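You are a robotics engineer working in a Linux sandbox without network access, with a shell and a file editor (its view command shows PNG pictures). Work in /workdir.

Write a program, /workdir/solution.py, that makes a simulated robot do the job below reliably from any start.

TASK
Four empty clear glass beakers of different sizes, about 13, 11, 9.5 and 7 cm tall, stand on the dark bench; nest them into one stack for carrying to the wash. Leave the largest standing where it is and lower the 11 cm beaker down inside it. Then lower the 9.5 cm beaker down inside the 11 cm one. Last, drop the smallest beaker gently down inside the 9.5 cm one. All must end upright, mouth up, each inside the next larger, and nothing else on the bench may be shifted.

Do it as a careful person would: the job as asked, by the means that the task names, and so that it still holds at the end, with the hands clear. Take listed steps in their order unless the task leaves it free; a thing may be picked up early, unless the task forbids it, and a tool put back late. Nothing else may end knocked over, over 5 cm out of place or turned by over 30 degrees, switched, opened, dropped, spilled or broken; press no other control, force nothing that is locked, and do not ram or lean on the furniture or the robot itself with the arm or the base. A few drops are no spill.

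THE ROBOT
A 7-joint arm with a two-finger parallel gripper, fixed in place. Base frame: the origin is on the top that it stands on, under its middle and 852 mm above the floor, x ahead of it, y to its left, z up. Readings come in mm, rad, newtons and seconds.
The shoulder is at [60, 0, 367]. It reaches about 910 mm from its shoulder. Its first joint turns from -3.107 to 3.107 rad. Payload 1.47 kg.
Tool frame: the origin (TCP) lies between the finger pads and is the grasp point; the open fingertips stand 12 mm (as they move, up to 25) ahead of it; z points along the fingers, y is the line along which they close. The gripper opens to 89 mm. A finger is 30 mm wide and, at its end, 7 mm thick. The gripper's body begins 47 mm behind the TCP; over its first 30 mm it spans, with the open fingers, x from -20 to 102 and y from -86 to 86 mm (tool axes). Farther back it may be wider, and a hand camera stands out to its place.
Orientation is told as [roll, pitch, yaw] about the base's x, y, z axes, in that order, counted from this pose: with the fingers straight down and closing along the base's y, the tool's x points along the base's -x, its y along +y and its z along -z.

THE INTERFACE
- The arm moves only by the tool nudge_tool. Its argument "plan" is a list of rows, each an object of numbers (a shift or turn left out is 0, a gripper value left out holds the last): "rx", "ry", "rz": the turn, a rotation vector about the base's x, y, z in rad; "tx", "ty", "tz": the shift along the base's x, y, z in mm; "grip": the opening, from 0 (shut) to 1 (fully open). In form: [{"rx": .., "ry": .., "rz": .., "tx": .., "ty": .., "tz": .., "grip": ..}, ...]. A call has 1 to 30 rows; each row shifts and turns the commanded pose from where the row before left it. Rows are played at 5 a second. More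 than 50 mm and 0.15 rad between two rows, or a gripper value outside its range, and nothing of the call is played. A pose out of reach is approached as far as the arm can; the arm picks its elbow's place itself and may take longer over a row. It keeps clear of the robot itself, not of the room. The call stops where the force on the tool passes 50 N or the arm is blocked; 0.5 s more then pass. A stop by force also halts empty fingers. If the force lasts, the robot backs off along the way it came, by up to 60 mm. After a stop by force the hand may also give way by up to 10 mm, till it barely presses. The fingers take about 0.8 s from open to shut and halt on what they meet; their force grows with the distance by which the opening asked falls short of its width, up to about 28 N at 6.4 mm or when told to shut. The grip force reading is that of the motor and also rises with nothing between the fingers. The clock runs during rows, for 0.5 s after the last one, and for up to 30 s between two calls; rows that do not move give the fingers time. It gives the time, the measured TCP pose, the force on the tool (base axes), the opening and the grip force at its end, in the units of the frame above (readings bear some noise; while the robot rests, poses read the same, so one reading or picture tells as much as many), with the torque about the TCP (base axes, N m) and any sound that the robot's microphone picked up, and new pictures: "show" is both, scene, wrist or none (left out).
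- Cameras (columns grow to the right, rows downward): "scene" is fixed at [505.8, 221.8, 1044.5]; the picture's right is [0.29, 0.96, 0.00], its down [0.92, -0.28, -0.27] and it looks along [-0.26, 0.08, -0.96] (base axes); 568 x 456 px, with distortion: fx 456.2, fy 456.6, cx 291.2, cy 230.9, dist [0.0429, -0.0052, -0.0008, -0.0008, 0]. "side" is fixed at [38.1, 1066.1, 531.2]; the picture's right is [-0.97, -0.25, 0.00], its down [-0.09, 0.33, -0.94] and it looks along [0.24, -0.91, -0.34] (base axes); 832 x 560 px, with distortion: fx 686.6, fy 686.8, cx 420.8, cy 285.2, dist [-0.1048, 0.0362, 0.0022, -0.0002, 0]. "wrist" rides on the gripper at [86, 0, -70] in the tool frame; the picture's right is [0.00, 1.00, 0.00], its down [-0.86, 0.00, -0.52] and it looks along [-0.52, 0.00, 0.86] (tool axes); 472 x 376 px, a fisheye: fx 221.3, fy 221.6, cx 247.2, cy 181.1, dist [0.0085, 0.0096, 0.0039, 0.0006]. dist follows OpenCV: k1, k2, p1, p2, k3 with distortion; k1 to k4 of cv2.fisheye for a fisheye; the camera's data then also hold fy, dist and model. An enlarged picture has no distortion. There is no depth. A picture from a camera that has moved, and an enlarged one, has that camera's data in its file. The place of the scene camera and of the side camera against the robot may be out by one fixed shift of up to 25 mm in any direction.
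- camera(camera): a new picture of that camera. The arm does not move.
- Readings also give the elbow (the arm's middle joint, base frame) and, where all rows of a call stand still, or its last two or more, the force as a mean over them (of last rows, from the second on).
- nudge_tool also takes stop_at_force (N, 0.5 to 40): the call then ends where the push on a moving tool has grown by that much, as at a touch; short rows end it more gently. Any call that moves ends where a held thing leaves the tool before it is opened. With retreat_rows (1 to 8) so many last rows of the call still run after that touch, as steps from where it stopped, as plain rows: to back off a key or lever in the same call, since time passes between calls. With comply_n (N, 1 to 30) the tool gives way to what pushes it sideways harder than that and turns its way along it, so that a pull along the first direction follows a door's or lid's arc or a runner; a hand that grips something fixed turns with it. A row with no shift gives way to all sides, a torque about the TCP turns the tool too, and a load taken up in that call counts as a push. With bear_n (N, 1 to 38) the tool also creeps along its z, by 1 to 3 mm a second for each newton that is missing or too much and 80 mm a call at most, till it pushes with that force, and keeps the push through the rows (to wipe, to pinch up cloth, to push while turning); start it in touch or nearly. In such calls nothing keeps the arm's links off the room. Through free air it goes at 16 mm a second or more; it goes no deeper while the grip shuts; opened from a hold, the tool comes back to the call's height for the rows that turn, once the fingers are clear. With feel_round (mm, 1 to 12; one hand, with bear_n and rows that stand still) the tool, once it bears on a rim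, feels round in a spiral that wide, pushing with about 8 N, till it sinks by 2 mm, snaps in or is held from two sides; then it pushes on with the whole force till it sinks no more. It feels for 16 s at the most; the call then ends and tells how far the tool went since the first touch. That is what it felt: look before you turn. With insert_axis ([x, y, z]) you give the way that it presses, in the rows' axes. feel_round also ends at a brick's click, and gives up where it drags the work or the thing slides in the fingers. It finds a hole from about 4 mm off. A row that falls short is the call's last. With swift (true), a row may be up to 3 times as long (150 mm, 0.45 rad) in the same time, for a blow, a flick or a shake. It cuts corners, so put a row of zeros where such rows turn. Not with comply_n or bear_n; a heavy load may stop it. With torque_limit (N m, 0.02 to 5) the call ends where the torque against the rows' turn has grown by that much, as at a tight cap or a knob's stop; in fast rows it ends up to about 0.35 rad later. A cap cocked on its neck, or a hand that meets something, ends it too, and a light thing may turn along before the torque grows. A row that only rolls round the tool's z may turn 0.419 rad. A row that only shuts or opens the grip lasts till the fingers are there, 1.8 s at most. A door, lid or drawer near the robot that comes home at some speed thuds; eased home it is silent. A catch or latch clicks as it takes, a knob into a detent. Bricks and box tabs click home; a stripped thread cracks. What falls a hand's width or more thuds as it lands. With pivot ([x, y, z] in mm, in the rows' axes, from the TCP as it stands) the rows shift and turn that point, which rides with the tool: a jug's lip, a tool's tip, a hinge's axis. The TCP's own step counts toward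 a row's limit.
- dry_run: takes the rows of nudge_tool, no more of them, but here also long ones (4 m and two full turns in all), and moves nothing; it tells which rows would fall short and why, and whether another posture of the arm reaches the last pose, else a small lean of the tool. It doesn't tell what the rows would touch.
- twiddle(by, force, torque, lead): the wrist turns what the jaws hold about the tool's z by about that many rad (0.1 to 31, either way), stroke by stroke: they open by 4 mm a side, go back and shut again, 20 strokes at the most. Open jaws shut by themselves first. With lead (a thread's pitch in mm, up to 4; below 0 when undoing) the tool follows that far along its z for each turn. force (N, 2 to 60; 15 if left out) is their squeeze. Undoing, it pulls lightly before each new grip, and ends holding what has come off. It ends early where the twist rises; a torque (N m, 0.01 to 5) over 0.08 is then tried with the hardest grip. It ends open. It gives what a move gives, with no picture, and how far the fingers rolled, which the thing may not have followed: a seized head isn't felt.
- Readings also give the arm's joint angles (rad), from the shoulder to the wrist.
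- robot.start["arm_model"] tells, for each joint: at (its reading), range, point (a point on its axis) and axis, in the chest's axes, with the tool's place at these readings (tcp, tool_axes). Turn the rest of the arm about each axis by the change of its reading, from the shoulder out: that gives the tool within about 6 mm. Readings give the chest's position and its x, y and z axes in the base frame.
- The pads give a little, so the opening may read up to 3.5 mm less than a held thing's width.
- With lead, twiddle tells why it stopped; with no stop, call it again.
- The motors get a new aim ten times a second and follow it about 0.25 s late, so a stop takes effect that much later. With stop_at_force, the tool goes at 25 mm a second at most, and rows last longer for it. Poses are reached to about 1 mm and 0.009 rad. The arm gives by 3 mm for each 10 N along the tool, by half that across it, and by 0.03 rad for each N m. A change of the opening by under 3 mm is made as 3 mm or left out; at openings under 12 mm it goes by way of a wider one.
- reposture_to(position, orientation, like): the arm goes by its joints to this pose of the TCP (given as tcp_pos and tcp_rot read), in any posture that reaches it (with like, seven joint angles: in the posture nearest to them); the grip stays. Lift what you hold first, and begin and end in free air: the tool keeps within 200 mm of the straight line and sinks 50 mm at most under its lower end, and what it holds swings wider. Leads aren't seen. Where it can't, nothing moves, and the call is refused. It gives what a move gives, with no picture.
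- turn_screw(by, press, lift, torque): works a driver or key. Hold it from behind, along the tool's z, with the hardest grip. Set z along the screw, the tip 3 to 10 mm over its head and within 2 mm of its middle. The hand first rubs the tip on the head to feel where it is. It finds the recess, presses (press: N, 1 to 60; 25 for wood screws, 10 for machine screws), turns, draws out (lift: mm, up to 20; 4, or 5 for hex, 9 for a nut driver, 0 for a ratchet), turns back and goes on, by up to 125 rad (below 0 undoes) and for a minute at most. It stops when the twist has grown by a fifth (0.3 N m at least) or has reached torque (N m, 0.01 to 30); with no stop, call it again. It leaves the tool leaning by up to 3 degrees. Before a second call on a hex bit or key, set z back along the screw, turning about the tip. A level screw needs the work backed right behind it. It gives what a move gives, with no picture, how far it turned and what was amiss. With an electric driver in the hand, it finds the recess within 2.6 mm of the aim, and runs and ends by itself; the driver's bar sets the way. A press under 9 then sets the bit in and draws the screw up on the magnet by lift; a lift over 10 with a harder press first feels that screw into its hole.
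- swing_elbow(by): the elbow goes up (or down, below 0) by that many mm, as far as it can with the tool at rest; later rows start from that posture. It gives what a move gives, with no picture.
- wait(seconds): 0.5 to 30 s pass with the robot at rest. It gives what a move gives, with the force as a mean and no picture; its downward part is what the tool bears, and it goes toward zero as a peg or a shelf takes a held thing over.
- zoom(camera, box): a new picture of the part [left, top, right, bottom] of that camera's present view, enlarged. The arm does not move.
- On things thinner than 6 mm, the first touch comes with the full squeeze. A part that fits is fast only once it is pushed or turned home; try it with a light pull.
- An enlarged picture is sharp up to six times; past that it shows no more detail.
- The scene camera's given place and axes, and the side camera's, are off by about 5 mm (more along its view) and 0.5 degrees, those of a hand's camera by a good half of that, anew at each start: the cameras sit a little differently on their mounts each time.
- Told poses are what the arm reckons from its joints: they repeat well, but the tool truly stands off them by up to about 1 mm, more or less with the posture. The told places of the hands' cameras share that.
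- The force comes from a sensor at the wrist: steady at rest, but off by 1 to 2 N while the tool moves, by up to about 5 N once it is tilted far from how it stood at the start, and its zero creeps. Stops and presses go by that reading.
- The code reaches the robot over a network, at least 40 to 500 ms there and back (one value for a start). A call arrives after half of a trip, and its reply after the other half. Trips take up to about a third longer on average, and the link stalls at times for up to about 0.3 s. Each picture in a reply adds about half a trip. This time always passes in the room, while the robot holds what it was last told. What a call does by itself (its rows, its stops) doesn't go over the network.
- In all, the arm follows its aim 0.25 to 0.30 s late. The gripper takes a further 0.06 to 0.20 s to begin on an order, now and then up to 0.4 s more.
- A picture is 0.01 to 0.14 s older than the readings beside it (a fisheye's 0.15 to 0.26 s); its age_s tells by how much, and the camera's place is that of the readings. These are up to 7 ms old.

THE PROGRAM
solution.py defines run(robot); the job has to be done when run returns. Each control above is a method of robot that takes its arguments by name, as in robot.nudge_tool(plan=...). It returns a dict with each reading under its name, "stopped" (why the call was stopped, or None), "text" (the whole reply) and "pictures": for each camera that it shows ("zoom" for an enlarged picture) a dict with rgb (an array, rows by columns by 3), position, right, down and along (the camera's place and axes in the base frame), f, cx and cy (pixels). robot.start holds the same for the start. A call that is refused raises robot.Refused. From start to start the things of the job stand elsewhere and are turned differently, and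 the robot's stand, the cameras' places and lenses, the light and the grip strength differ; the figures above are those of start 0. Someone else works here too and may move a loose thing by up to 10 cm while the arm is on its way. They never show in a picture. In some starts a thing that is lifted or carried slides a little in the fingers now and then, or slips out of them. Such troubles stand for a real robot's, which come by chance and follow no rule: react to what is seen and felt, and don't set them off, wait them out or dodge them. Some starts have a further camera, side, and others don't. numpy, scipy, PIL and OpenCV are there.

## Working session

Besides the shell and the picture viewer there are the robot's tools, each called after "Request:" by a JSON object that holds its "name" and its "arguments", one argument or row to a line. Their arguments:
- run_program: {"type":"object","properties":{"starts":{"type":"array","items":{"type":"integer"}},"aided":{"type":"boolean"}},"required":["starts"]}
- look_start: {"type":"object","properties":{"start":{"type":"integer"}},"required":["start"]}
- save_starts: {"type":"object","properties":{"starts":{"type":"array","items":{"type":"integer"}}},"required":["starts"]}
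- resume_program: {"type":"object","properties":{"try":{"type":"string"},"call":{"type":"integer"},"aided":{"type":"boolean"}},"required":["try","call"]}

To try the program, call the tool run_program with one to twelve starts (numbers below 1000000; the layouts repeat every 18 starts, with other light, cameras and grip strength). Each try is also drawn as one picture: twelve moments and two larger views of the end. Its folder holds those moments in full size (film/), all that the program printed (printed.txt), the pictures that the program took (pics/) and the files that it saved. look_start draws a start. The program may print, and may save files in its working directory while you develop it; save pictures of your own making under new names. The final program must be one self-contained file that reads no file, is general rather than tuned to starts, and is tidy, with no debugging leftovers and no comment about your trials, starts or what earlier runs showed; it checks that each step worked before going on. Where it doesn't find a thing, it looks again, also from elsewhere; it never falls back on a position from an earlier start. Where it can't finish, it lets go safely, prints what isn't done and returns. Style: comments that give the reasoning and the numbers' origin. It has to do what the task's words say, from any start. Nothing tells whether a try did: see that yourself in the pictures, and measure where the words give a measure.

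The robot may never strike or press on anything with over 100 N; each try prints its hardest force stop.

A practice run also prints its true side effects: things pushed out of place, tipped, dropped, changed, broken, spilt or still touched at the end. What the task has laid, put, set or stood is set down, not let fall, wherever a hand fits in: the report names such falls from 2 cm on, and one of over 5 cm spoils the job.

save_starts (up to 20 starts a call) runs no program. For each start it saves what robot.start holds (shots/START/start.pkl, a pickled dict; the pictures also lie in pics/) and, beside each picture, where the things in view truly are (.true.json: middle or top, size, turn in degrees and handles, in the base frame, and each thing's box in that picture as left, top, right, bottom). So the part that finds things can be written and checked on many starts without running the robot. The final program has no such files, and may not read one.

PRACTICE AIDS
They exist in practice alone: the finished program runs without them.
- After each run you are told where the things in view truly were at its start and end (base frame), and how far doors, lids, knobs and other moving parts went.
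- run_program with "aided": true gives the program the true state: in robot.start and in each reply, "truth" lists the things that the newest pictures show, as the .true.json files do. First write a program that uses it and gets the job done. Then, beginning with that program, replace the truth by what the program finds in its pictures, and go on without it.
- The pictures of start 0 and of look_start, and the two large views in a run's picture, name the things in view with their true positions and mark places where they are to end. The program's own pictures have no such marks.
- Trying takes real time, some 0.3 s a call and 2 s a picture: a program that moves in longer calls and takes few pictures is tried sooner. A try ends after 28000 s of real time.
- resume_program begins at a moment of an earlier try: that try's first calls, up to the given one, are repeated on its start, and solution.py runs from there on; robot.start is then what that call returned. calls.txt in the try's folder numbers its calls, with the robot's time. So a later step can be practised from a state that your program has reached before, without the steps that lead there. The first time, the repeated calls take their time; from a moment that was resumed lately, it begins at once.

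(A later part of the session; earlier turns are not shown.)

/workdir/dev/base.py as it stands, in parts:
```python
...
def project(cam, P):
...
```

```bash
cd /workdir && cat > dev/p2.py <<'EOF'
import sys,time,glob; sys.path.insert(0,'/workdir/dev')
from base import *; from truth import *
from scipy import ndimage as ndi
SZ=[(127,47),(111,41),(95,35),(70,26.5)]
UP=np.array([0,0,1.])
def unit(v): return v/(np.linalg.norm(v,axis=-1,keepdims=True)+1e-9)
def field(rgb,s1=1.0,s0=0.8,nf=2.0,bg=0.7):
    g=np.log(rgb.astype(np.float32).mean(2)+10)
    g=cv2.GaussianBlur(g,(0,0),s0)
    gx=cv2.Scharr(g,-1,1,0); gy=cv2.Scharr(g,-1,0,1)
    e=gx*gx+gy*gy
    n=np.median(e[rgb.max(2)>8])*nf
    T=np.dstack([gx*gx-gy*gy,2*gx*gy,e])
    T=cv2.GaussianBlur(T/np.sqrt(e+n)[...,None],(0,0),s1)
    F=T[...,:2]/(T[...,2:]+np.sqrt(n)*0.7)
    return F-bg*cv2.GaussianBlur(F,(0,0),5*s1)
def outline(eye,k,foot,axis,n=4):
    h,R=SZ[k]; r=R-2.2
    foot=np.atleast_2d(foot)[:,None]; axis=np.broadcast_to(axis,(len(foot),3))[:,None]
    d=eye-foot; d=d-axis*(d*axis).sum(-1,keepdims=True); D=np.linalg.norm(d,axis=-1,keepdims=True)
    u=unit(d); v=np.cross(axis,u)
    a=np.linspace(0,2*np.pi,8*n+1)[:,None]; ring=np.cos(a)*u+np.sin(a)*v
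    c=np.minimum(r/(D+1e-9),1); s=np.sqrt(1-c*c); z=np.linspace(5,h-8,2*n+1)[:,None]*(D>r)
    return [foot+axis*(h-1.5)+(R-1)*ring, foot+axis*2+(r-1)*ring, foot+r*(c*u+s*v)+z*axis, foot+r*(c*u-s*v)+z*axis]
def sectors(cam,F,k,foot,axis=UP,n=4):
    S=[];W=[]
    for P,w in zip(outline(cam['position'],k,foot,axis,n),(1,.6,1,1)):
        u=project(cam,P).astype(np.float32); v=np.diff(u,axis=1); m=u[:,:-1]+v/2
        f=cv2.remap(F,m[...,0],m[...,1],cv2.INTER_LINEAR)
        L=np.hypot(v[...,0],v[...,1])+1e-6
        s=-(f[...,0]*(v[...,0]**2-v[...,1]**2)+f[...,1]*2*v[...,0]*v[...,1])/L**2
        S.append(s); W.append(L*w)
    S=np.hstack(S); W=np.hstack(W)
    return S.reshape(len(S),-1,n).mean(2),W.reshape(len(S),-1,n).sum(2)
def score(cam,F,k,foot,axis=UP,n=4,lam=0.5):
    S,W=sectors(cam,F,k,foot,axis,n); W=W/W.sum(1,keepdims=True)
    m=(S*W).sum(1)
    return m-lam*np.sqrt((W*(S-m[:,None])**2).sum(1))
def search(cam,step=3,z0=-5,**kw):
    ppm=cam['f']/(cam['position'][2]/max(0.45,-cam['along'][2]))
    F=field(cam['rgb'],max(0.8,1.3*ppm),**kw)
    X,Y=np.meshgrid(np.arange(-50,950,step),np.arange(-800,800,step)); C=np.stack([X,Y,0*X+z0],-1).astype(float)
    P=C+[0,0,45]; u=project(cam,P); H,W=F.shape[:2]; rr=np.hypot(X-60,Y)
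    ok=(u[...,0]>0)&(u[...,0]<W)&(u[...,1]>0)&(u[...,1]<H)&((P-cam['position'])@cam['along']>50)&(rr<860)&(rr>170)
    S=np.zeros((4,)+X.shape); c=C[ok]
    if not len(c): return []
    for k in range(4): S[k][ok]=np.concatenate([score(cam,F,k,c[i:i+1000]) for i in range(0,len(c),1000)])
    M=S.max(0); pk=np.argwhere((M==ndi.maximum_filter(M,21))&(M>0.05))
    return sorted([(M[i,j],S[:,i,j].argmax(),C[i,j,:2]) for i,j in pk],key=lambda t:-t[0])
def show(pk,B):
    o=[];kept=[]
    for sc,k,p in sorted(pk,key=lambda t:-t[0]):
        if any(np.linalg.norm(p-q)<40 for q in kept): continue
        kept.append(p)
        j=min(B,key=lambda j:np.linalg.norm(B[j][:2]-p)); d=np.linalg.norm(B[j][:2]-p)
        o.append(f"{sc*100:.0f}"+(f"[{k}{'=' if j==k else '!'}{d:.0f}]" if d<45 else '-'))
    return ' '.join(o[:6])
if __name__=='__main__':
  for f in sorted(glob.glob('/workdir/runs/00[78]*/out.pkl'))[int(sys.argv[1])::2]:
    o,_=pickle.load(open(f,'rb')); B=[p for p in o if p['tag']=='hover3'][0]['B']
    print(f[-15:-8],'scene',show(sum([search(p) for p in o if p['tag']=='tile_scene'],[]),B),'| raw',show(search(o[0]),B))
    print('     ',' | '.join(show(search(p),B) for p in o if p['tag'] in ('hover0','hover1','hover2','hover3')),flush=True)
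EOF
export OMP_NUM_THREADS=1; time (python3 dev/p2.py 0 > /tmp/o1 & python3 dev/p2.py 1 > /tmp/o2; wait); cat /tmp/o1 /tmp/o2
python3 - <<'EOF'
import pickle,glob,numpy as np
for f in sorted(glob.glob('/workdir/runs/00[78]*/out.pkl')):
    o,th=pickle.load(open(f,'rb')); B=[p for p in o if p['tag']=='hover3'][0]['B']
    pen=[t for t in th.values() if t['name']=='pen'][0]; a=np.radians(pen['yaw']-90); R=np.array([[np.cos(a),np.sin(a)],[-np.sin(a),np.cos(a)]])
    g=lambda p:(R@(np.array(p[:2])-pen['centre'][:2])).round().astype(int).tolist()
    print(f[-15:-8],'shoulder',g([60,0]),[g(B[k]) for k in range(4)],'tcp0',g(o[0]['tcp']))
print({(t['name'],tuple(g(t['centre'])),t['centre'][2],tuple(t.get('size',[]))) for t in th.values() if 'centre' in t and 'beaker' not in t['name']})
EOF
```

```text
_start0 scene 32[2=6] 31[1=6] 31[3=4] 29[0=5] 13- 12- | raw 35[0=7] 33[2=9] 27[3=9] 25[1=6] 17- 15-
      22[0=3] 18- 17[2=6] 16- 16- 15- | 26[0=2] 22[2=2] 20[1=4] 19[3=5] 17- 17- | 23- 22- 22[0=7] 22- 21- 20- | 28[0=10] 25[3=5] 23- 22[2=8] 17- 17-
_start1 scene 33[1=11] 30[0=10] 28[3=7] 22[2=7] 10- 10- | raw 28[1=11] 22[0=10] 22[3=5] 16[2=10] 15- 12-
      24[0=6] 21[2=12] 20[3=7] 19- 17- 17- | 23[1=5] 18[2=5] 18- 17- 16- 15- | 24[2=5] 19- 16- 16- 15- 15- | 26[3=4] 21- 20- 20- 17- 17-
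start14 scene 33[0=15] 33[1=20] 33[3=21] 27[2=17] 19- 16- | raw 32[0=15] 28[2=17] 26[1=20] 26[3=18] 22- 20-
      26[0=3] 16[3!14] 14- 12- 12- 12- | 25[3=4] 23[1=3] 20[2=4] 19- 18- 16- | 31[0=5] 23[2=3] 18- 16- 15- 14- | 23[2=7] 20[3!44] 19[3=3] 17- 15- 14-
start17 scene 38[0=7] 37[1=4] 33[3=9] 31[2=6] 14- 13- | raw 39[0=7] 33[3=8] 32[1=6] 30[2=5] 20- 18-
      23- 20- 18- 17- 16- 16- | 19[1=9] 17- 15- 15- 13- 12- | 18[1=11] 17- 17[2=8] 16- 15- 15- | 22- 21[3=5] 16- 14- 13- 10-
_start3 scene 36[3=15] 35[2=15] 33[0=12] 30[1=16] 13- 13- | raw 30[3=11] 26[0=13] 24[1=16] 24[2=15] 20- 15-
      34[3=7] 21[0=6] 16- 16- 15- 15- | 21[1=6] 18- 17- 17- 17- 16- | 24- 23[3=7] 17[2=7] 17[0=12] 16- 13- | 22[3=8] 22- 19[2=4] 18- 17- 16-
_start8 scene 36[2=9] 35[1=11] 32[3=10] 26[0=10] 16- 14- | raw 32[2=9] 32[3=10] 26[1=11] 21[0=10] 20- 19-
      34- 20[1=4] 19- 19- 17- 15- | 27[3=2] 19- 18- 16- 16- 16- | 26[3=3] 22- 21- 20- 17- 17- | 19[3=5] 15- 14- 14- 13[2!6] 12-
start15 scene 31[0=5] 29[3=5] 28[2=9] 28[1=8] 11- 10- | raw 31[0=2] 25[3=8] 22[2=9] 21[1=8] 12- 12-
      20- 16- 16- 14- 14- 13- | 25[3!28] 24[3=4] 16- 16- 14- 13- | 22[3=5] 20- 16- 15[2=8] 14- 14- | 22[2=12] 19[3=5] 18- 17[1=4] 16- 15-
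start10 scene 38[3=9] 37[0=12] 36[2=9] 31[1=7] 18- 17- | raw 35[2=6] 32[0=12] 32[3=9] 27[1=9] 24- 21-
      19- 17[0=6] 16- 14- 12- 12- | 26- 24- 22- 19[1=0] 18- 17- | 26- 21- 21[2=2] 18- 18[0=5] 17- | 22[3=1] 18- 18- 16- 15- 15-
start16 scene 23[0=8] 23[2=9] 22[1=10] 19[3=10] 17- 17- | raw 25[2=9] 20[3=8] 18- 17[0=8] 17[1=10] 16-
      26- 18[2=6] 17[0=3] 16- 15- 14- | 17[0=3] 17- 16- 14- 14- 14- | 20- 18- 14- 14- 13[2=1] 13- | 19- 18- 17[1=4] 17[3=1] 17- 16-
_start2 scene 38[0=20] 36[3=17] 35[2=17] 22[1=13] 17- 16- | raw 42[0=17] 30[2=17] 26[3=14] 19- 19- 18-
      19[0=3] 17- 14- 13- 13[3=2] 12[2=5] | 28[3=5] 22[2!24] 21[1!38] 17[2=4] 17- 16- | 24[0=8] 21[3=8] 16[2=3] 16- 13- 13- | 20- 19[0=3] 16[3=3] 15- 14- 14-
_start5 scene 29[0=22] 28[1=19] 22[2=17] 20[3=16] 12- 11- | raw 27[0=21] 23[1=18] 17[2=20] 17- 16[3=16] 15-
      24- 23- 23[0=3] 20- 20- 18[2=3] | 25[3=3] 21[0=5] 21[2=3] 20[1=4] 18- 16- | 20- 18- 18[2=2] 17- 14- 13- | 24[3=3] 21- 18[2=5] 17[0=3] 15- 15-
_start0 shoulder [333, -310] [[81, -290], [-188, -312], [89, -489], [-262, -166]] tcp0 [-44, -666]
start15 shoulder [308, -302] [[83, -246], [-329, -368], [-281, -513], [-176, -133]] tcp0 [-107, -586]
_start1 shoulder [304, -293] [[-418, -309], [-218, -439], [-68, -335], [-443, -144]] tcp0 [-186, -382]
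start10 shoulder [278, -330] [[-55, -234], [-473, -322], [-1, -514], [-278, -168]] tcp0 [-76, -699]
start14 shoulder [305, -286] [[24, -162], [-330, -439], [-178, -487], [-329, -101]] tcp0 [-57, -543]
start16 shoulder [346, -330] [[-52, -361], [-196, -190], [42, -204], [-234, -296]] tcp0 [16, -98]
start17 shoulder [238, -282] [[-148, -146], [-76, -485], [-277, -213], [-531, -93]] tcp0 [-105, -637]
_start2 shoulder [286, -295] [[-82, -218], [-290, -446], [-145, -431], [-239, -218]] tcp0 [-17, -155]
_start3 shoulder [331, -330] [[-138, -317], [-425, -303], [-303, -230], [-116, -110]] tcp0 [-89, -348]
_start5 shoulder [264, -335] [[-3, -452], [-237, -386], [-93, -313], [-328, -154]] tcp0 [-56, -574]
_start8 shoulder [-507, -269] [[-294, -419], [-133, -451], [166, -447], [-189, -202]] tcp0 [-210, -656]
{('stapler arm', (-449, -2), 35.0, ()), ('safety goggles', (-181, 29), 31.0, (164.0, 159.0, 76.0)), ('stapler', (-450, -3), 10.0, (150.0, 38.0, 32.0)), ('sixth assay bench cabinet top drawer', (102, -337), -209.0, ()), ('ring binder', (149, 21), 153.0, (78.0, 285.0, 318.0)), ('rubber stamp', (-398, -252), 33.0, (62.0, 32.0, 78.0)), ('batch card', (-478, -423), -5.0, (127.0, 76.0, 2.0)), ('pen', (0, 0), -1.0, (142.0, 12.0, 10.0))}
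real	1m9.313s
user	2m3.702s
sys	0m0.543s
```

```bash
cd /workdir && cat > dev/p3.py <<'EOF'
from p2 import *
from scipy.optimize import minimize,least_squares
def fld(cam,c,mm):
    ppm=cam['f']/((c-cam['position'])@cam['along'])
    return field(cam['rgb'],max(0.8,mm*ppm),s0=max(0.8,0.35*mm*ppm))
def fit(cam,k,foot,tilt=False,span=12):
    h=SZ[k][0]; F=fld(cam,foot+[0,0,h*.7],1.5)
    g=np.arange(-span,span+1,2.); G=foot+np.stack(np.meshgrid(g,g,[-6,0,6.]),-1).reshape(-1,3)
    s=score(cam,F,k,G); foot=G[s.argmax()]; s0=s.max()
    F=fld(cam,foot+[0,0,h*.7],0.9); ray=unit(foot+[0,0,h/2]-cam['position'])
    def pose(p):
        f=foot+[p[0],p[1],0]+ray*3*p[2]
        return (f-[p[3],p[4],0],unit(np.array([2*p[3],2*p[4],h]))) if tilt else (f,UP)
    n=5 if tilt else 3
    r=minimize(lambda p:-score(cam,F,k,*pose(p),n=12,lam=0)[0],np.zeros(n),method='Nelder-Mead',options=dict(initial_simplex=np.vstack([np.zeros(n),np.eye(n)]),xatol=0.03,fatol=1e-4))
    return (*pose(r.x),s0,score(cam,F,k,*pose(r.x),n=12)[0])
def corrected(cam,m):
    A=np.array([cam['right'],cam['down'],cam['along']]); A2=Rot.from_rotvec(m[3:]).as_matrix()@A
    return dict(cam,position=cam['position']+m[:3]@A,right=A2[0],down=A2[1],along=A2[2])
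def calib(obs,k):
    h=SZ[k][0]
    def res(p):
        r=[p[3:6]/3,p[6:]/0.005]
        for cam,f,ax in obs:
            c=corrected(cam,p[3:])
            for z,sd in ((0,.5),(h,.3)):
                q=f+ax*z; d=np.linalg.norm(q-cam['position'])
                r.append((project(c,p[:3]+UP*z)-project(cam,q))*d/cam['f']/sd)
            r.append([(np.linalg.norm(p[:3]+UP*h-c['position'])-d)/2])
        return np.concatenate(r)
    s=least_squares(res,np.r_[obs[0][1],np.zeros(6)],loss='soft_l1',x_scale=[1]*6+[.003]*3)
    return s.x[:3],s.x[3:],s.fun[6:].reshape(-1,5)
if __name__=='__main__':
  np.set_printoptions(precision=1,suppress=True,linewidth=200)
  E={}
  for f in sorted(glob.glob('/workdir/runs/00[78]*/out.pkl')):
    o,_=pickle.load(open(f,'rb')); cal=[p for p in o if p['tag'].startswith('cal')]; k=int(cal[0]['tag'][-1])
    obs=[(p,*fit(p,k,p['B'][k][:3],True)[:2]) for p in cal]
    c,m,r=calib(obs,k)
    print(f[-15:-8],k,'err',c-cal[0]['B'][k][:3],'mount',m[:3],m[3:]*1000,'res',r.mean(0),np.abs(r).max().round(1))
    for p in o:
        t=p['tag']
        if t[:-1] in('src','hoverz','held','over','down') or t in('tgt','after'):
            k=0 if t[:3] in('tgt','aft','dow') else int(t[-1]); b=p['B'][k][:3]; cam=corrected(p,m)
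            ft,ax,s0,s1=fit(cam,k,b,t[:4] in('held','over'))
            mid=ft+ax*SZ[k][0]*.7; ray=mid-cam['position']; e=ft+ray/ray[2]*(b[2]+c[2]-cal[0]['B'][0][2]-ft[2])-b
            E.setdefault(t,[]).append([*Rot.from_euler('z',-p['rpy'][2]).apply(e)[:2],ft[2]-b[2],s0*100,s1*100,np.degrees(np.arccos(ax[2]))])
  for t,e in sorted(E.items()): e=np.array(e); print(t,'mean',e.mean(0),'sd',e.std(0),'min',e.min(0),'max',e.max(0))
EOF
cd dev; time python3 p3.py
```

```text
_start0 1 err [ 0.9 -1.4  2.9] mount [-1.5  0.5  3.5] [-3.7  4.8  1.1] res [-0.4 -0.2 -0.2  0.3  0.2] 3.0
start15 2 err [ 0.  -0.6  2.5] mount [ 1.1  1.3 12.5] [ 3.7 -0.8 -0.1] res [-0.  -0.1 -1.1 -0.   0.6] 5.7
_start1 1 err [ 1.4 -0.4  2.6] mount [-1.3  1.4  8.3] [ 0.4 -0.7 -1.6] res [0.2 0.2 0.1 0.1 0.2] 2.8
start10 0 err [-0.4 -0.9  5.6] mount [-0.6  2.4  7.9] [-9.9  1.4  0.4] res [ 0.   0.5  0.   0.1 -0.1] 5.4
start14 2 err [-0.2 -0.5  2.6] mount [-0.8  0.3  1.7] [-1.6  0.5 -0.9] res [-0.   0.1 -0.3  0.1  0.3] 2.3
start16 1 err [ 0.5 -1.3  1.9] mount [ 1.3 -1.5 10.4] [ -1.7 -10.    0.2] res [-0.5  0.3  0.1  0.4  0.1] 5.3
start17 2 err [ 0.2 -1.5  2.9] mount [ 5.7  1.8 14.1] [-3.  -2.  -0.2] res [ 0.1 -0.3 -0.4  0.2  0.6] 3.0
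_start2 2 err [ 0.  -0.3  3.5] mount [-0.2  0.3  7.9] [ 0.2  0.4 -1.3] res [ 0.6  0.4 -0.   0.   0.5] 3.5
_start3 0 err [ 1.2 -2.1  4.2] mount [1.  2.9 8.5] [-1.   0.1 -3.8] res [-0.6  0.5 -0.8  0.4  0.1] 4.7
_start5 1 err [ 0.9 -0.8  2.7] mount [ 0.9 -2.9  6.6] [-1.1 -8.  -4.4] res [0.6 0.3 0.  0.  0.1] 2.9
_start8 1 err [ 0.8 -0.5  1.8] mount [1.3 0.5 9.2] [-2.7  2.7  0.2] res [-0.2  0.9  0.8  1.5  0.1] 8.8
after mean [-1.5  0.4  1.5 22.9 22.8  0. ] sd [1.1 0.8 3.5 3.4 3.9 0. ] min [-3.3 -1.1 -6.3 12.  16.2  0. ] max [ 1.8  3.   8.4 28.3 31.6  0. ]
down1 mean [-4.6  0.2 -1.7 19.4 20.8  0. ] sd [1.6 0.9 2.  3.2 2.6 0. ] min [-8.2 -0.9 -5.7 13.1 16.2  0. ] max [-2.2  1.9  1.1 25.3 25.2  0. ]
down2 mean [-5.1  0.3 -1.7 19.6 19.8  0. ] sd [2.4 0.6 3.4 3.3 3.  0. ] min [-9.5 -1.  -7.5 14.9 15.2  0. ] max [-0.8  1.2  4.8 26.2 23.9  0. ]
down3 mean [-5.7  0.9 -3.4 15.4 17.1  0. ] sd [2.5 2.9 4.  4.5 5.3 0. ] min [ -8.9  -0.5 -11.    9.1  11.7   0. ] max [-0.6  9.1  5.  22.7 27.9  0. ]
held1 mean [-4.5 -0.  -1.3 18.1 20.4  0.8] sd [1.5 0.8 2.3 3.5 3.7 0.4] min [-7.  -1.5 -6.4 11.6 15.8  0.3] max [-1.   1.2  2.8 24.3 26.4  1.7]
held2 mean [-3.2  0.5  0.5 23.3 23.8  0.8] sd [1.7 1.3 3.1 3.5 4.3 0.4] min [-5.7 -1.2 -4.9 17.9 16.9  0.2] max [-0.5  2.9  6.7 29.4 29.7  1.3]
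held3 mean [-3.5  1.1  0.3 19.  20.3  0.7] sd [2.6 2.7 3.6 7.4 7.4 0.5] min [-10.   -0.9  -6.    0.    0.    0. ] max [ 1.3  8.8  7.5 28.8 26.5  1.4]
hoverz0 mean [-0.   0.7  4.9 38.5 36.3  0. ] sd [0.7 1.1 2.4 4.5 4.3 0. ] min [-1.2 -0.8  0.6 27.8 27.8  0. ] max [ 1.4  2.2  9.3 46.5 44.4  0. ]
hoverz1 mean [ 0.1  0.6  6.7 36.2 33.8  0. ] sd [0.7 0.9 2.5 4.7 5.2 0. ] min [-1.3 -0.5  4.  25.7 22.3  0. ] max [ 1.2  2.7 13.8 42.8 39.7  0. ]
hoverz2 mean [ 0.3  0.5  9.9 38.3 35.6  0. ] sd [0.9 0.8 3.1 5.2 6.8 0. ] min [-1.4 -1.1  4.5 25.4 21.9  0. ] max [ 1.9  2.3 17.5 44.5 46.9  0. ]
hoverz3 mean [-0.6  1.1  4.7 38.5 32.9  0. ] sd [0.8 1.  3.6 4.  5.4 0. ] min [-2.1 -1.4 -0.8 29.  20.6  0. ] max [ 0.5  2.9 11.1 44.  40.8  0. ]
over1 mean [-4.   0.8 -1.8 17.1 18.4  0.9] sd [2.1 1.7 3.3 3.1 3.9 0.5] min [-7.5 -0.7 -7.5 11.7 11.3  0.2] max [ 0.1  5.1  5.4 21.4 24.9  1.7]
over2 mean [-2.9  0.4  0.1 20.4 21.7  1. ] sd [1.6 1.9 3.6 3.1 3.9 0.6] min [-6.2 -2.  -5.5 16.3 13.8  0.1] max [-0.7  5.1  7.3 26.1 27.   2.4]
over3 mean [-0.8  0.1  0.  18.1 18.6  0.9] sd [6.6 1.6 3.2 7.8 7.1 0.5] min [-4.8 -1.4 -6.   0.   0.   0. ] max [18.7  4.6  6.5 26.8 24.8  1.7]
src1 mean [-1.5  0.4  3.1 35.4 35.3  0. ] sd [0.8 0.6 2.7 3.9 3.9 0. ] min [-2.3 -0.3  0.2 28.6 26.6  0. ] max [ 0.6  1.8 10.  40.  40.7  0. ]
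src2 mean [-1.   0.4  5.5 38.3 36.9  0. ] sd [0.8 0.8 2.6 4.6 5.1 0. ] min [-2.  -0.9  1.5 28.6 27.4  0. ] max [ 0.8  2.  11.8 45.3 43.1  0. ]
src3 mean [-2.1  0.2  3.8 35.5 34.   0. ] sd [ 3.5  1.6  5.1 10.   9.4  0. ] min [-13.3  -4.4  -8.9   2.8   4.3   0. ] max [ 0.7  2.3 10.8 41.  40.5  0. ]
tgt mean [-1.2  0.3  2.5 29.9 30.   0. ] sd [0.7 0.7 2.5 4.8 4.9 0. ] min [-2.4 -0.9 -0.9 19.2 18.5  0. ] max [ 0.9  2.   8.4 41.7 40.5  0. ]
real	0m27.061s
user	0m26.729s
sys	0m0.492s
```

```bash
cd /workdir/dev && cat > v1.py <<'EOF'
from p3 import *
def draw(cam,k,ft,ax,size=800):
    a=cam['rgb'][...,::-1].astype(np.float32); m=np.median(a); a=np.clip((a-m)*4+110,0,255).astype(np.uint8)
    s=size/max(a.shape[:2]); a=cv2.resize(a,None,fx=s,fy=s,interpolation=cv2.INTER_CUBIC)
    for P in outline(cam['position'],k,ft,ax,5):
        for u in (project(cam,P[0])+.5)*s-.5: cv2.circle(a,tuple((u*16).astype(int)),24,(0,0,255),-1,cv2.LINE_AA,4)
    b=np.zeros((size,size,3),np.uint8); b[:a.shape[0],:a.shape[1]]=a; return b
if __name__=='__main__':
    o,_=pickle.load(open('/workdir/runs/008_start8/out.pkl','rb')); d={}
    for p in o: d.setdefault(p['tag'],p)
    cv2.imwrite('/tmp/a.png',np.hstack([draw(d[t],k,*fit(d[t],k,d[t]['B'][k][:3])[:2]) for t,k in (('cal1',1),('held2',2))]))
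EOF
python3 v1.py
```

```text
(no output)
```

View /tmp/a.png

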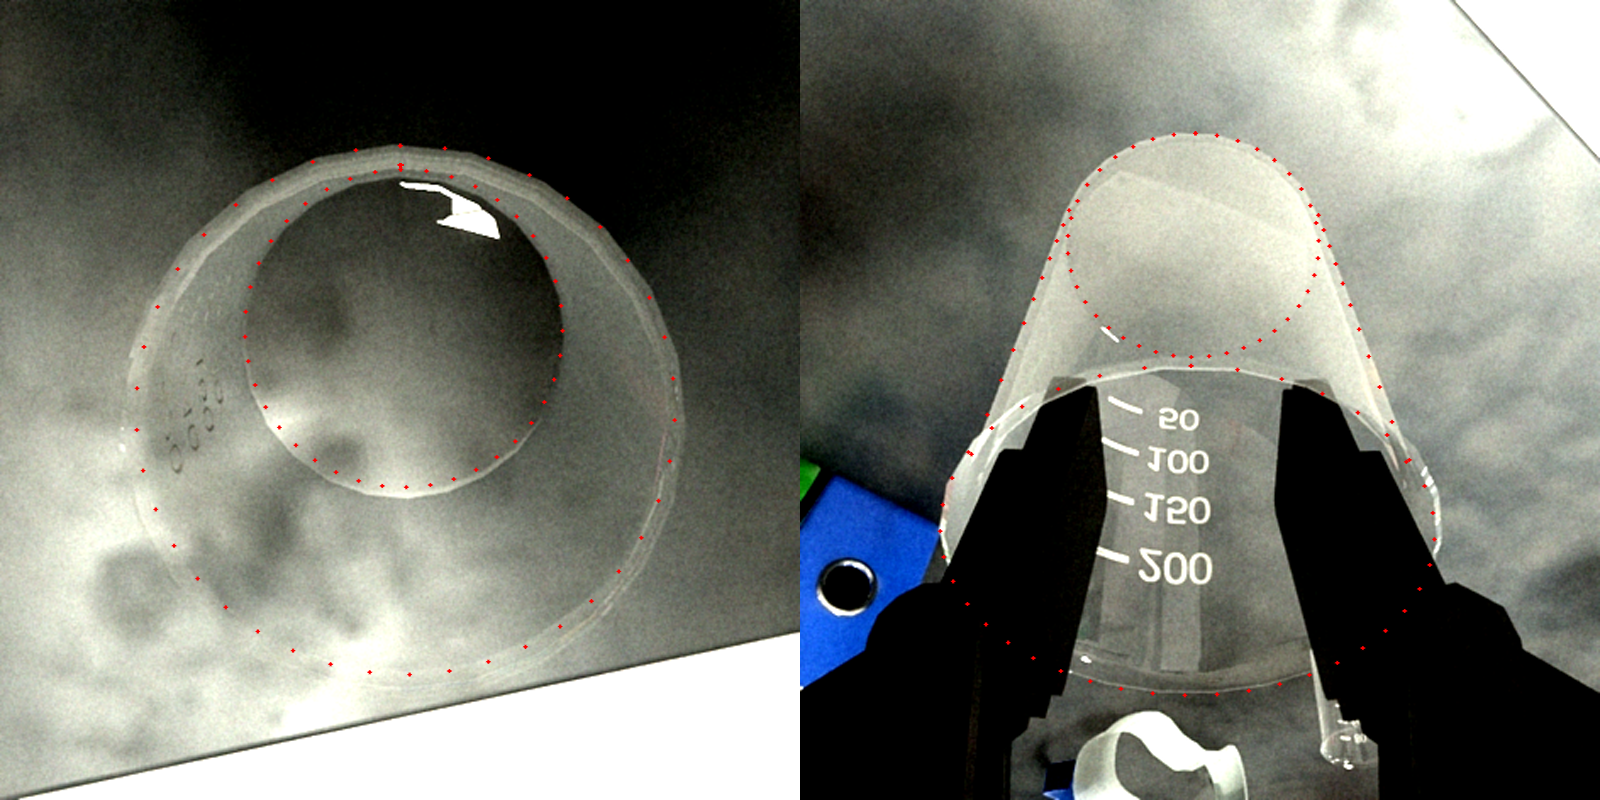

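```bash
cd /workdir/dev && cat > p4.py <<'EOF'
from p3 import *
def grad(cam,c,mm):
    ppm=cam['f']/((c-cam['position'])@cam['along'])
    g=np.log(cam['rgb'].astype(np.float32).mean(2)+10); s=max(0.8,mm*ppm)
    g=cv2.GaussianBlur(g,(0,0),s)-cv2.GaussianBlur(g,(0,0),4*s)
    G=np.dstack([cv2.Scharr(g,-1,1,0),cv2.Scharr(g,-1,0,1)]); e=(G*G).sum(2)
    return G/np.sqrt(e+6*np.median(e))[...,None]
def line(cam,G,P):
    u=project(cam,P).astype(np.float32); v=np.diff(u,axis=1); m=u[:,:-1]+v/2
    f=cv2.remap(G,m[...,0],m[...,1],cv2.INTER_LINEAR)
    return (f[...,0]*v[...,1]-f[...,1]*v[...,0]),np.hypot(v[...,0],v[...,1])
def rings(cam,ft,rho,z,a0=0,a1=2*np.pi):
    d=cam['position']-ft; a=np.arctan2(d[1],d[0])+np.linspace(a0,a1,97)
    return ft+np.stack([rho[:,None]*np.cos(a),rho[:,None]*np.sin(a),z[:,None]+0*a],-1)
def sides(cam,ft,r,h):
    d=cam['position']-ft; D=np.hypot(*d[:2]); al=np.arccos(np.minimum(r/D,1))[:,None]; z=np.linspace(5,h-10,25)[None]*(D>r)[:,None]
    return [ft+np.stack([r[:,None]*np.cos(a)+0*z,r[:,None]*np.sin(a)+0*z,zz],-1) for a,zz in((np.arctan2(d[1],d[0])+al,z),(np.arctan2(d[1],d[0])-al,z[:,::-1]))]
def sc(cam,G,k,ft):
    h,R=SZ[k]; A=np.array
    L=[line(cam,G,P) for P in [rings(cam,ft,A([R-.2]),A([h-1.5])),*sides(cam,ft,A([R-2.2]),h)]]
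    s,w=line(cam,G,rings(cam,ft,A([R-2.4]),A([3.]),1.8,4.48)); L.append((-s,w))
    return sum(s.sum() for s,w in L)/sum(w.sum() for s,w in L)
if __name__=='__main__':
  rr=np.arange(-7,3,.2); zz=np.arange(-8,8,.25); RR,ZZ=[x.ravel() for x in np.meshgrid(rr,zz)]
  M=np.zeros((4,4,len(RR))); Sd=np.zeros((4,len(rr))); N=np.zeros(4); dz=[[] for _ in range(4)]
  for f in sorted(glob.glob('/workdir/runs/00[78]*/out.pkl')):
    o,_=pickle.load(open(f,'rb')); first=True
    for p in o:
        t=p['tag']
        if t[:-1] in('src','hoverz','cal') or (t=='tgt' and first):
            if t=='tgt': first=False
            k=0 if t=='tgt' else int(t[-1]); h,R=SZ[k]
            if p['B'][k][4]>5: continue
            ft=fit(p,k,p['B'][k][:3])[0]; ray=unit(ft+[0,0,h/2]-p['position'])
            for mm in(1,.4):
                G=grad(p,ft+[0,0,h],mm)
                r=minimize(lambda x:-sc(p,G,k,ft+[x[0],x[1],0]+ray*3*x[2]),np.zeros(3),method='Nelder-Mead',options=dict(initial_simplex=np.vstack([np.zeros(3),np.eye(3)]),xatol=0.03,fatol=1e-4)); x=r.x
                ft=ft+[x[0],x[1],0]+ray*3*x[2]
            dz[k].append(ft[2]-p['B'][k][2])
            for j,(z0,a0,a1) in enumerate([(h,-1.5,1.5),(h,1.6,4.7),(0,-1.2,1.2),(0,1.6,4.7)]):
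                s,w=line(p,G,rings(p,ft,R+RR,z0+ZZ,a0,a1)); M[k,j]+=s.sum(1)/w.sum(1)
            for P in sides(p,ft,R+rr,h): s,w=line(p,G,P); Sd[k]+=s.sum(1)/(w.sum(1)+5)
            N[k]+=1
  im=np.vstack([np.hstack([(M[k,j]/N[k]).reshape(len(zz),-1)[::-1] for j in range(4)]) for k in range(4)])
  cv2.imwrite('/tmp/a.png',cv2.resize(np.clip(128+200*im,0,255).astype(np.uint8),None,fx=4,fy=3))
  for k in range(4):
    print(k,'side',rr[Sd[k].argmax()].round(1),(Sd[k].max()/N[k]/2).round(2),'dz',np.mean(dz[k]).round(1),np.std(dz[k]).round(1))
    for j in range(4): print('    ',j,*[f'({RR[i]:.1f},{ZZ[i]:.1f}) {M[k,j,i]/N[k]:.2f}' for i in (M[k,j].argmax(),M[k,j].argmin())])
EOF
time python3 p4.py
```

```text
0 side -1.8 0.4 dz 10.0 3.7
     0 (-0.2,-1.5) 0.80 (-2.2,-4.8) -0.61
     1 (-0.4,-1.2) 0.78 (1.0,-0.8) -0.44
     2 (-1.8,7.8) 0.45 (-5.4,7.8) -0.28
     3 (-4.4,7.0) 0.22 (-6.6,7.8) -0.26
1 side -1.8 0.37 dz 11.1 3.8
     0 (-0.2,-1.2) 0.78 (-2.2,-4.8) -0.53
     1 (-0.4,-1.2) 0.74 (1.0,-0.8) -0.39
     2 (-1.8,7.8) 0.24 (-3.2,7.8) -0.22
     3 (-7.0,-0.5) 0.10 (-2.8,7.2) -0.24
2 side -1.8 0.39 dz 13.6 4.4
     0 (-0.2,-1.2) 0.75 (-2.0,-3.5) -0.54
     1 (-0.4,-1.2) 0.74 (1.0,-0.8) -0.38
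     2 (-2.0,7.8) 0.34 (-0.2,7.8) -0.26
     3 (-7.0,0.2) 0.11 (-2.8,7.8) -0.26
3 side -1.6 0.43 dz 14.2 4.5
     0 (-0.4,-2.5) 0.89 (-2.0,-4.2) -0.87
     1 (-0.2,-1.8) 0.81 (-1.8,-8.0) -0.55
     2 (-2.0,5.2) 0.70 (-3.2,5.2) -0.65
     3 (-5.6,7.8) 0.40 (-3.0,6.0) -0.52
real	0m23.983s
user	0m23.893s
sys	0m0.652s
```

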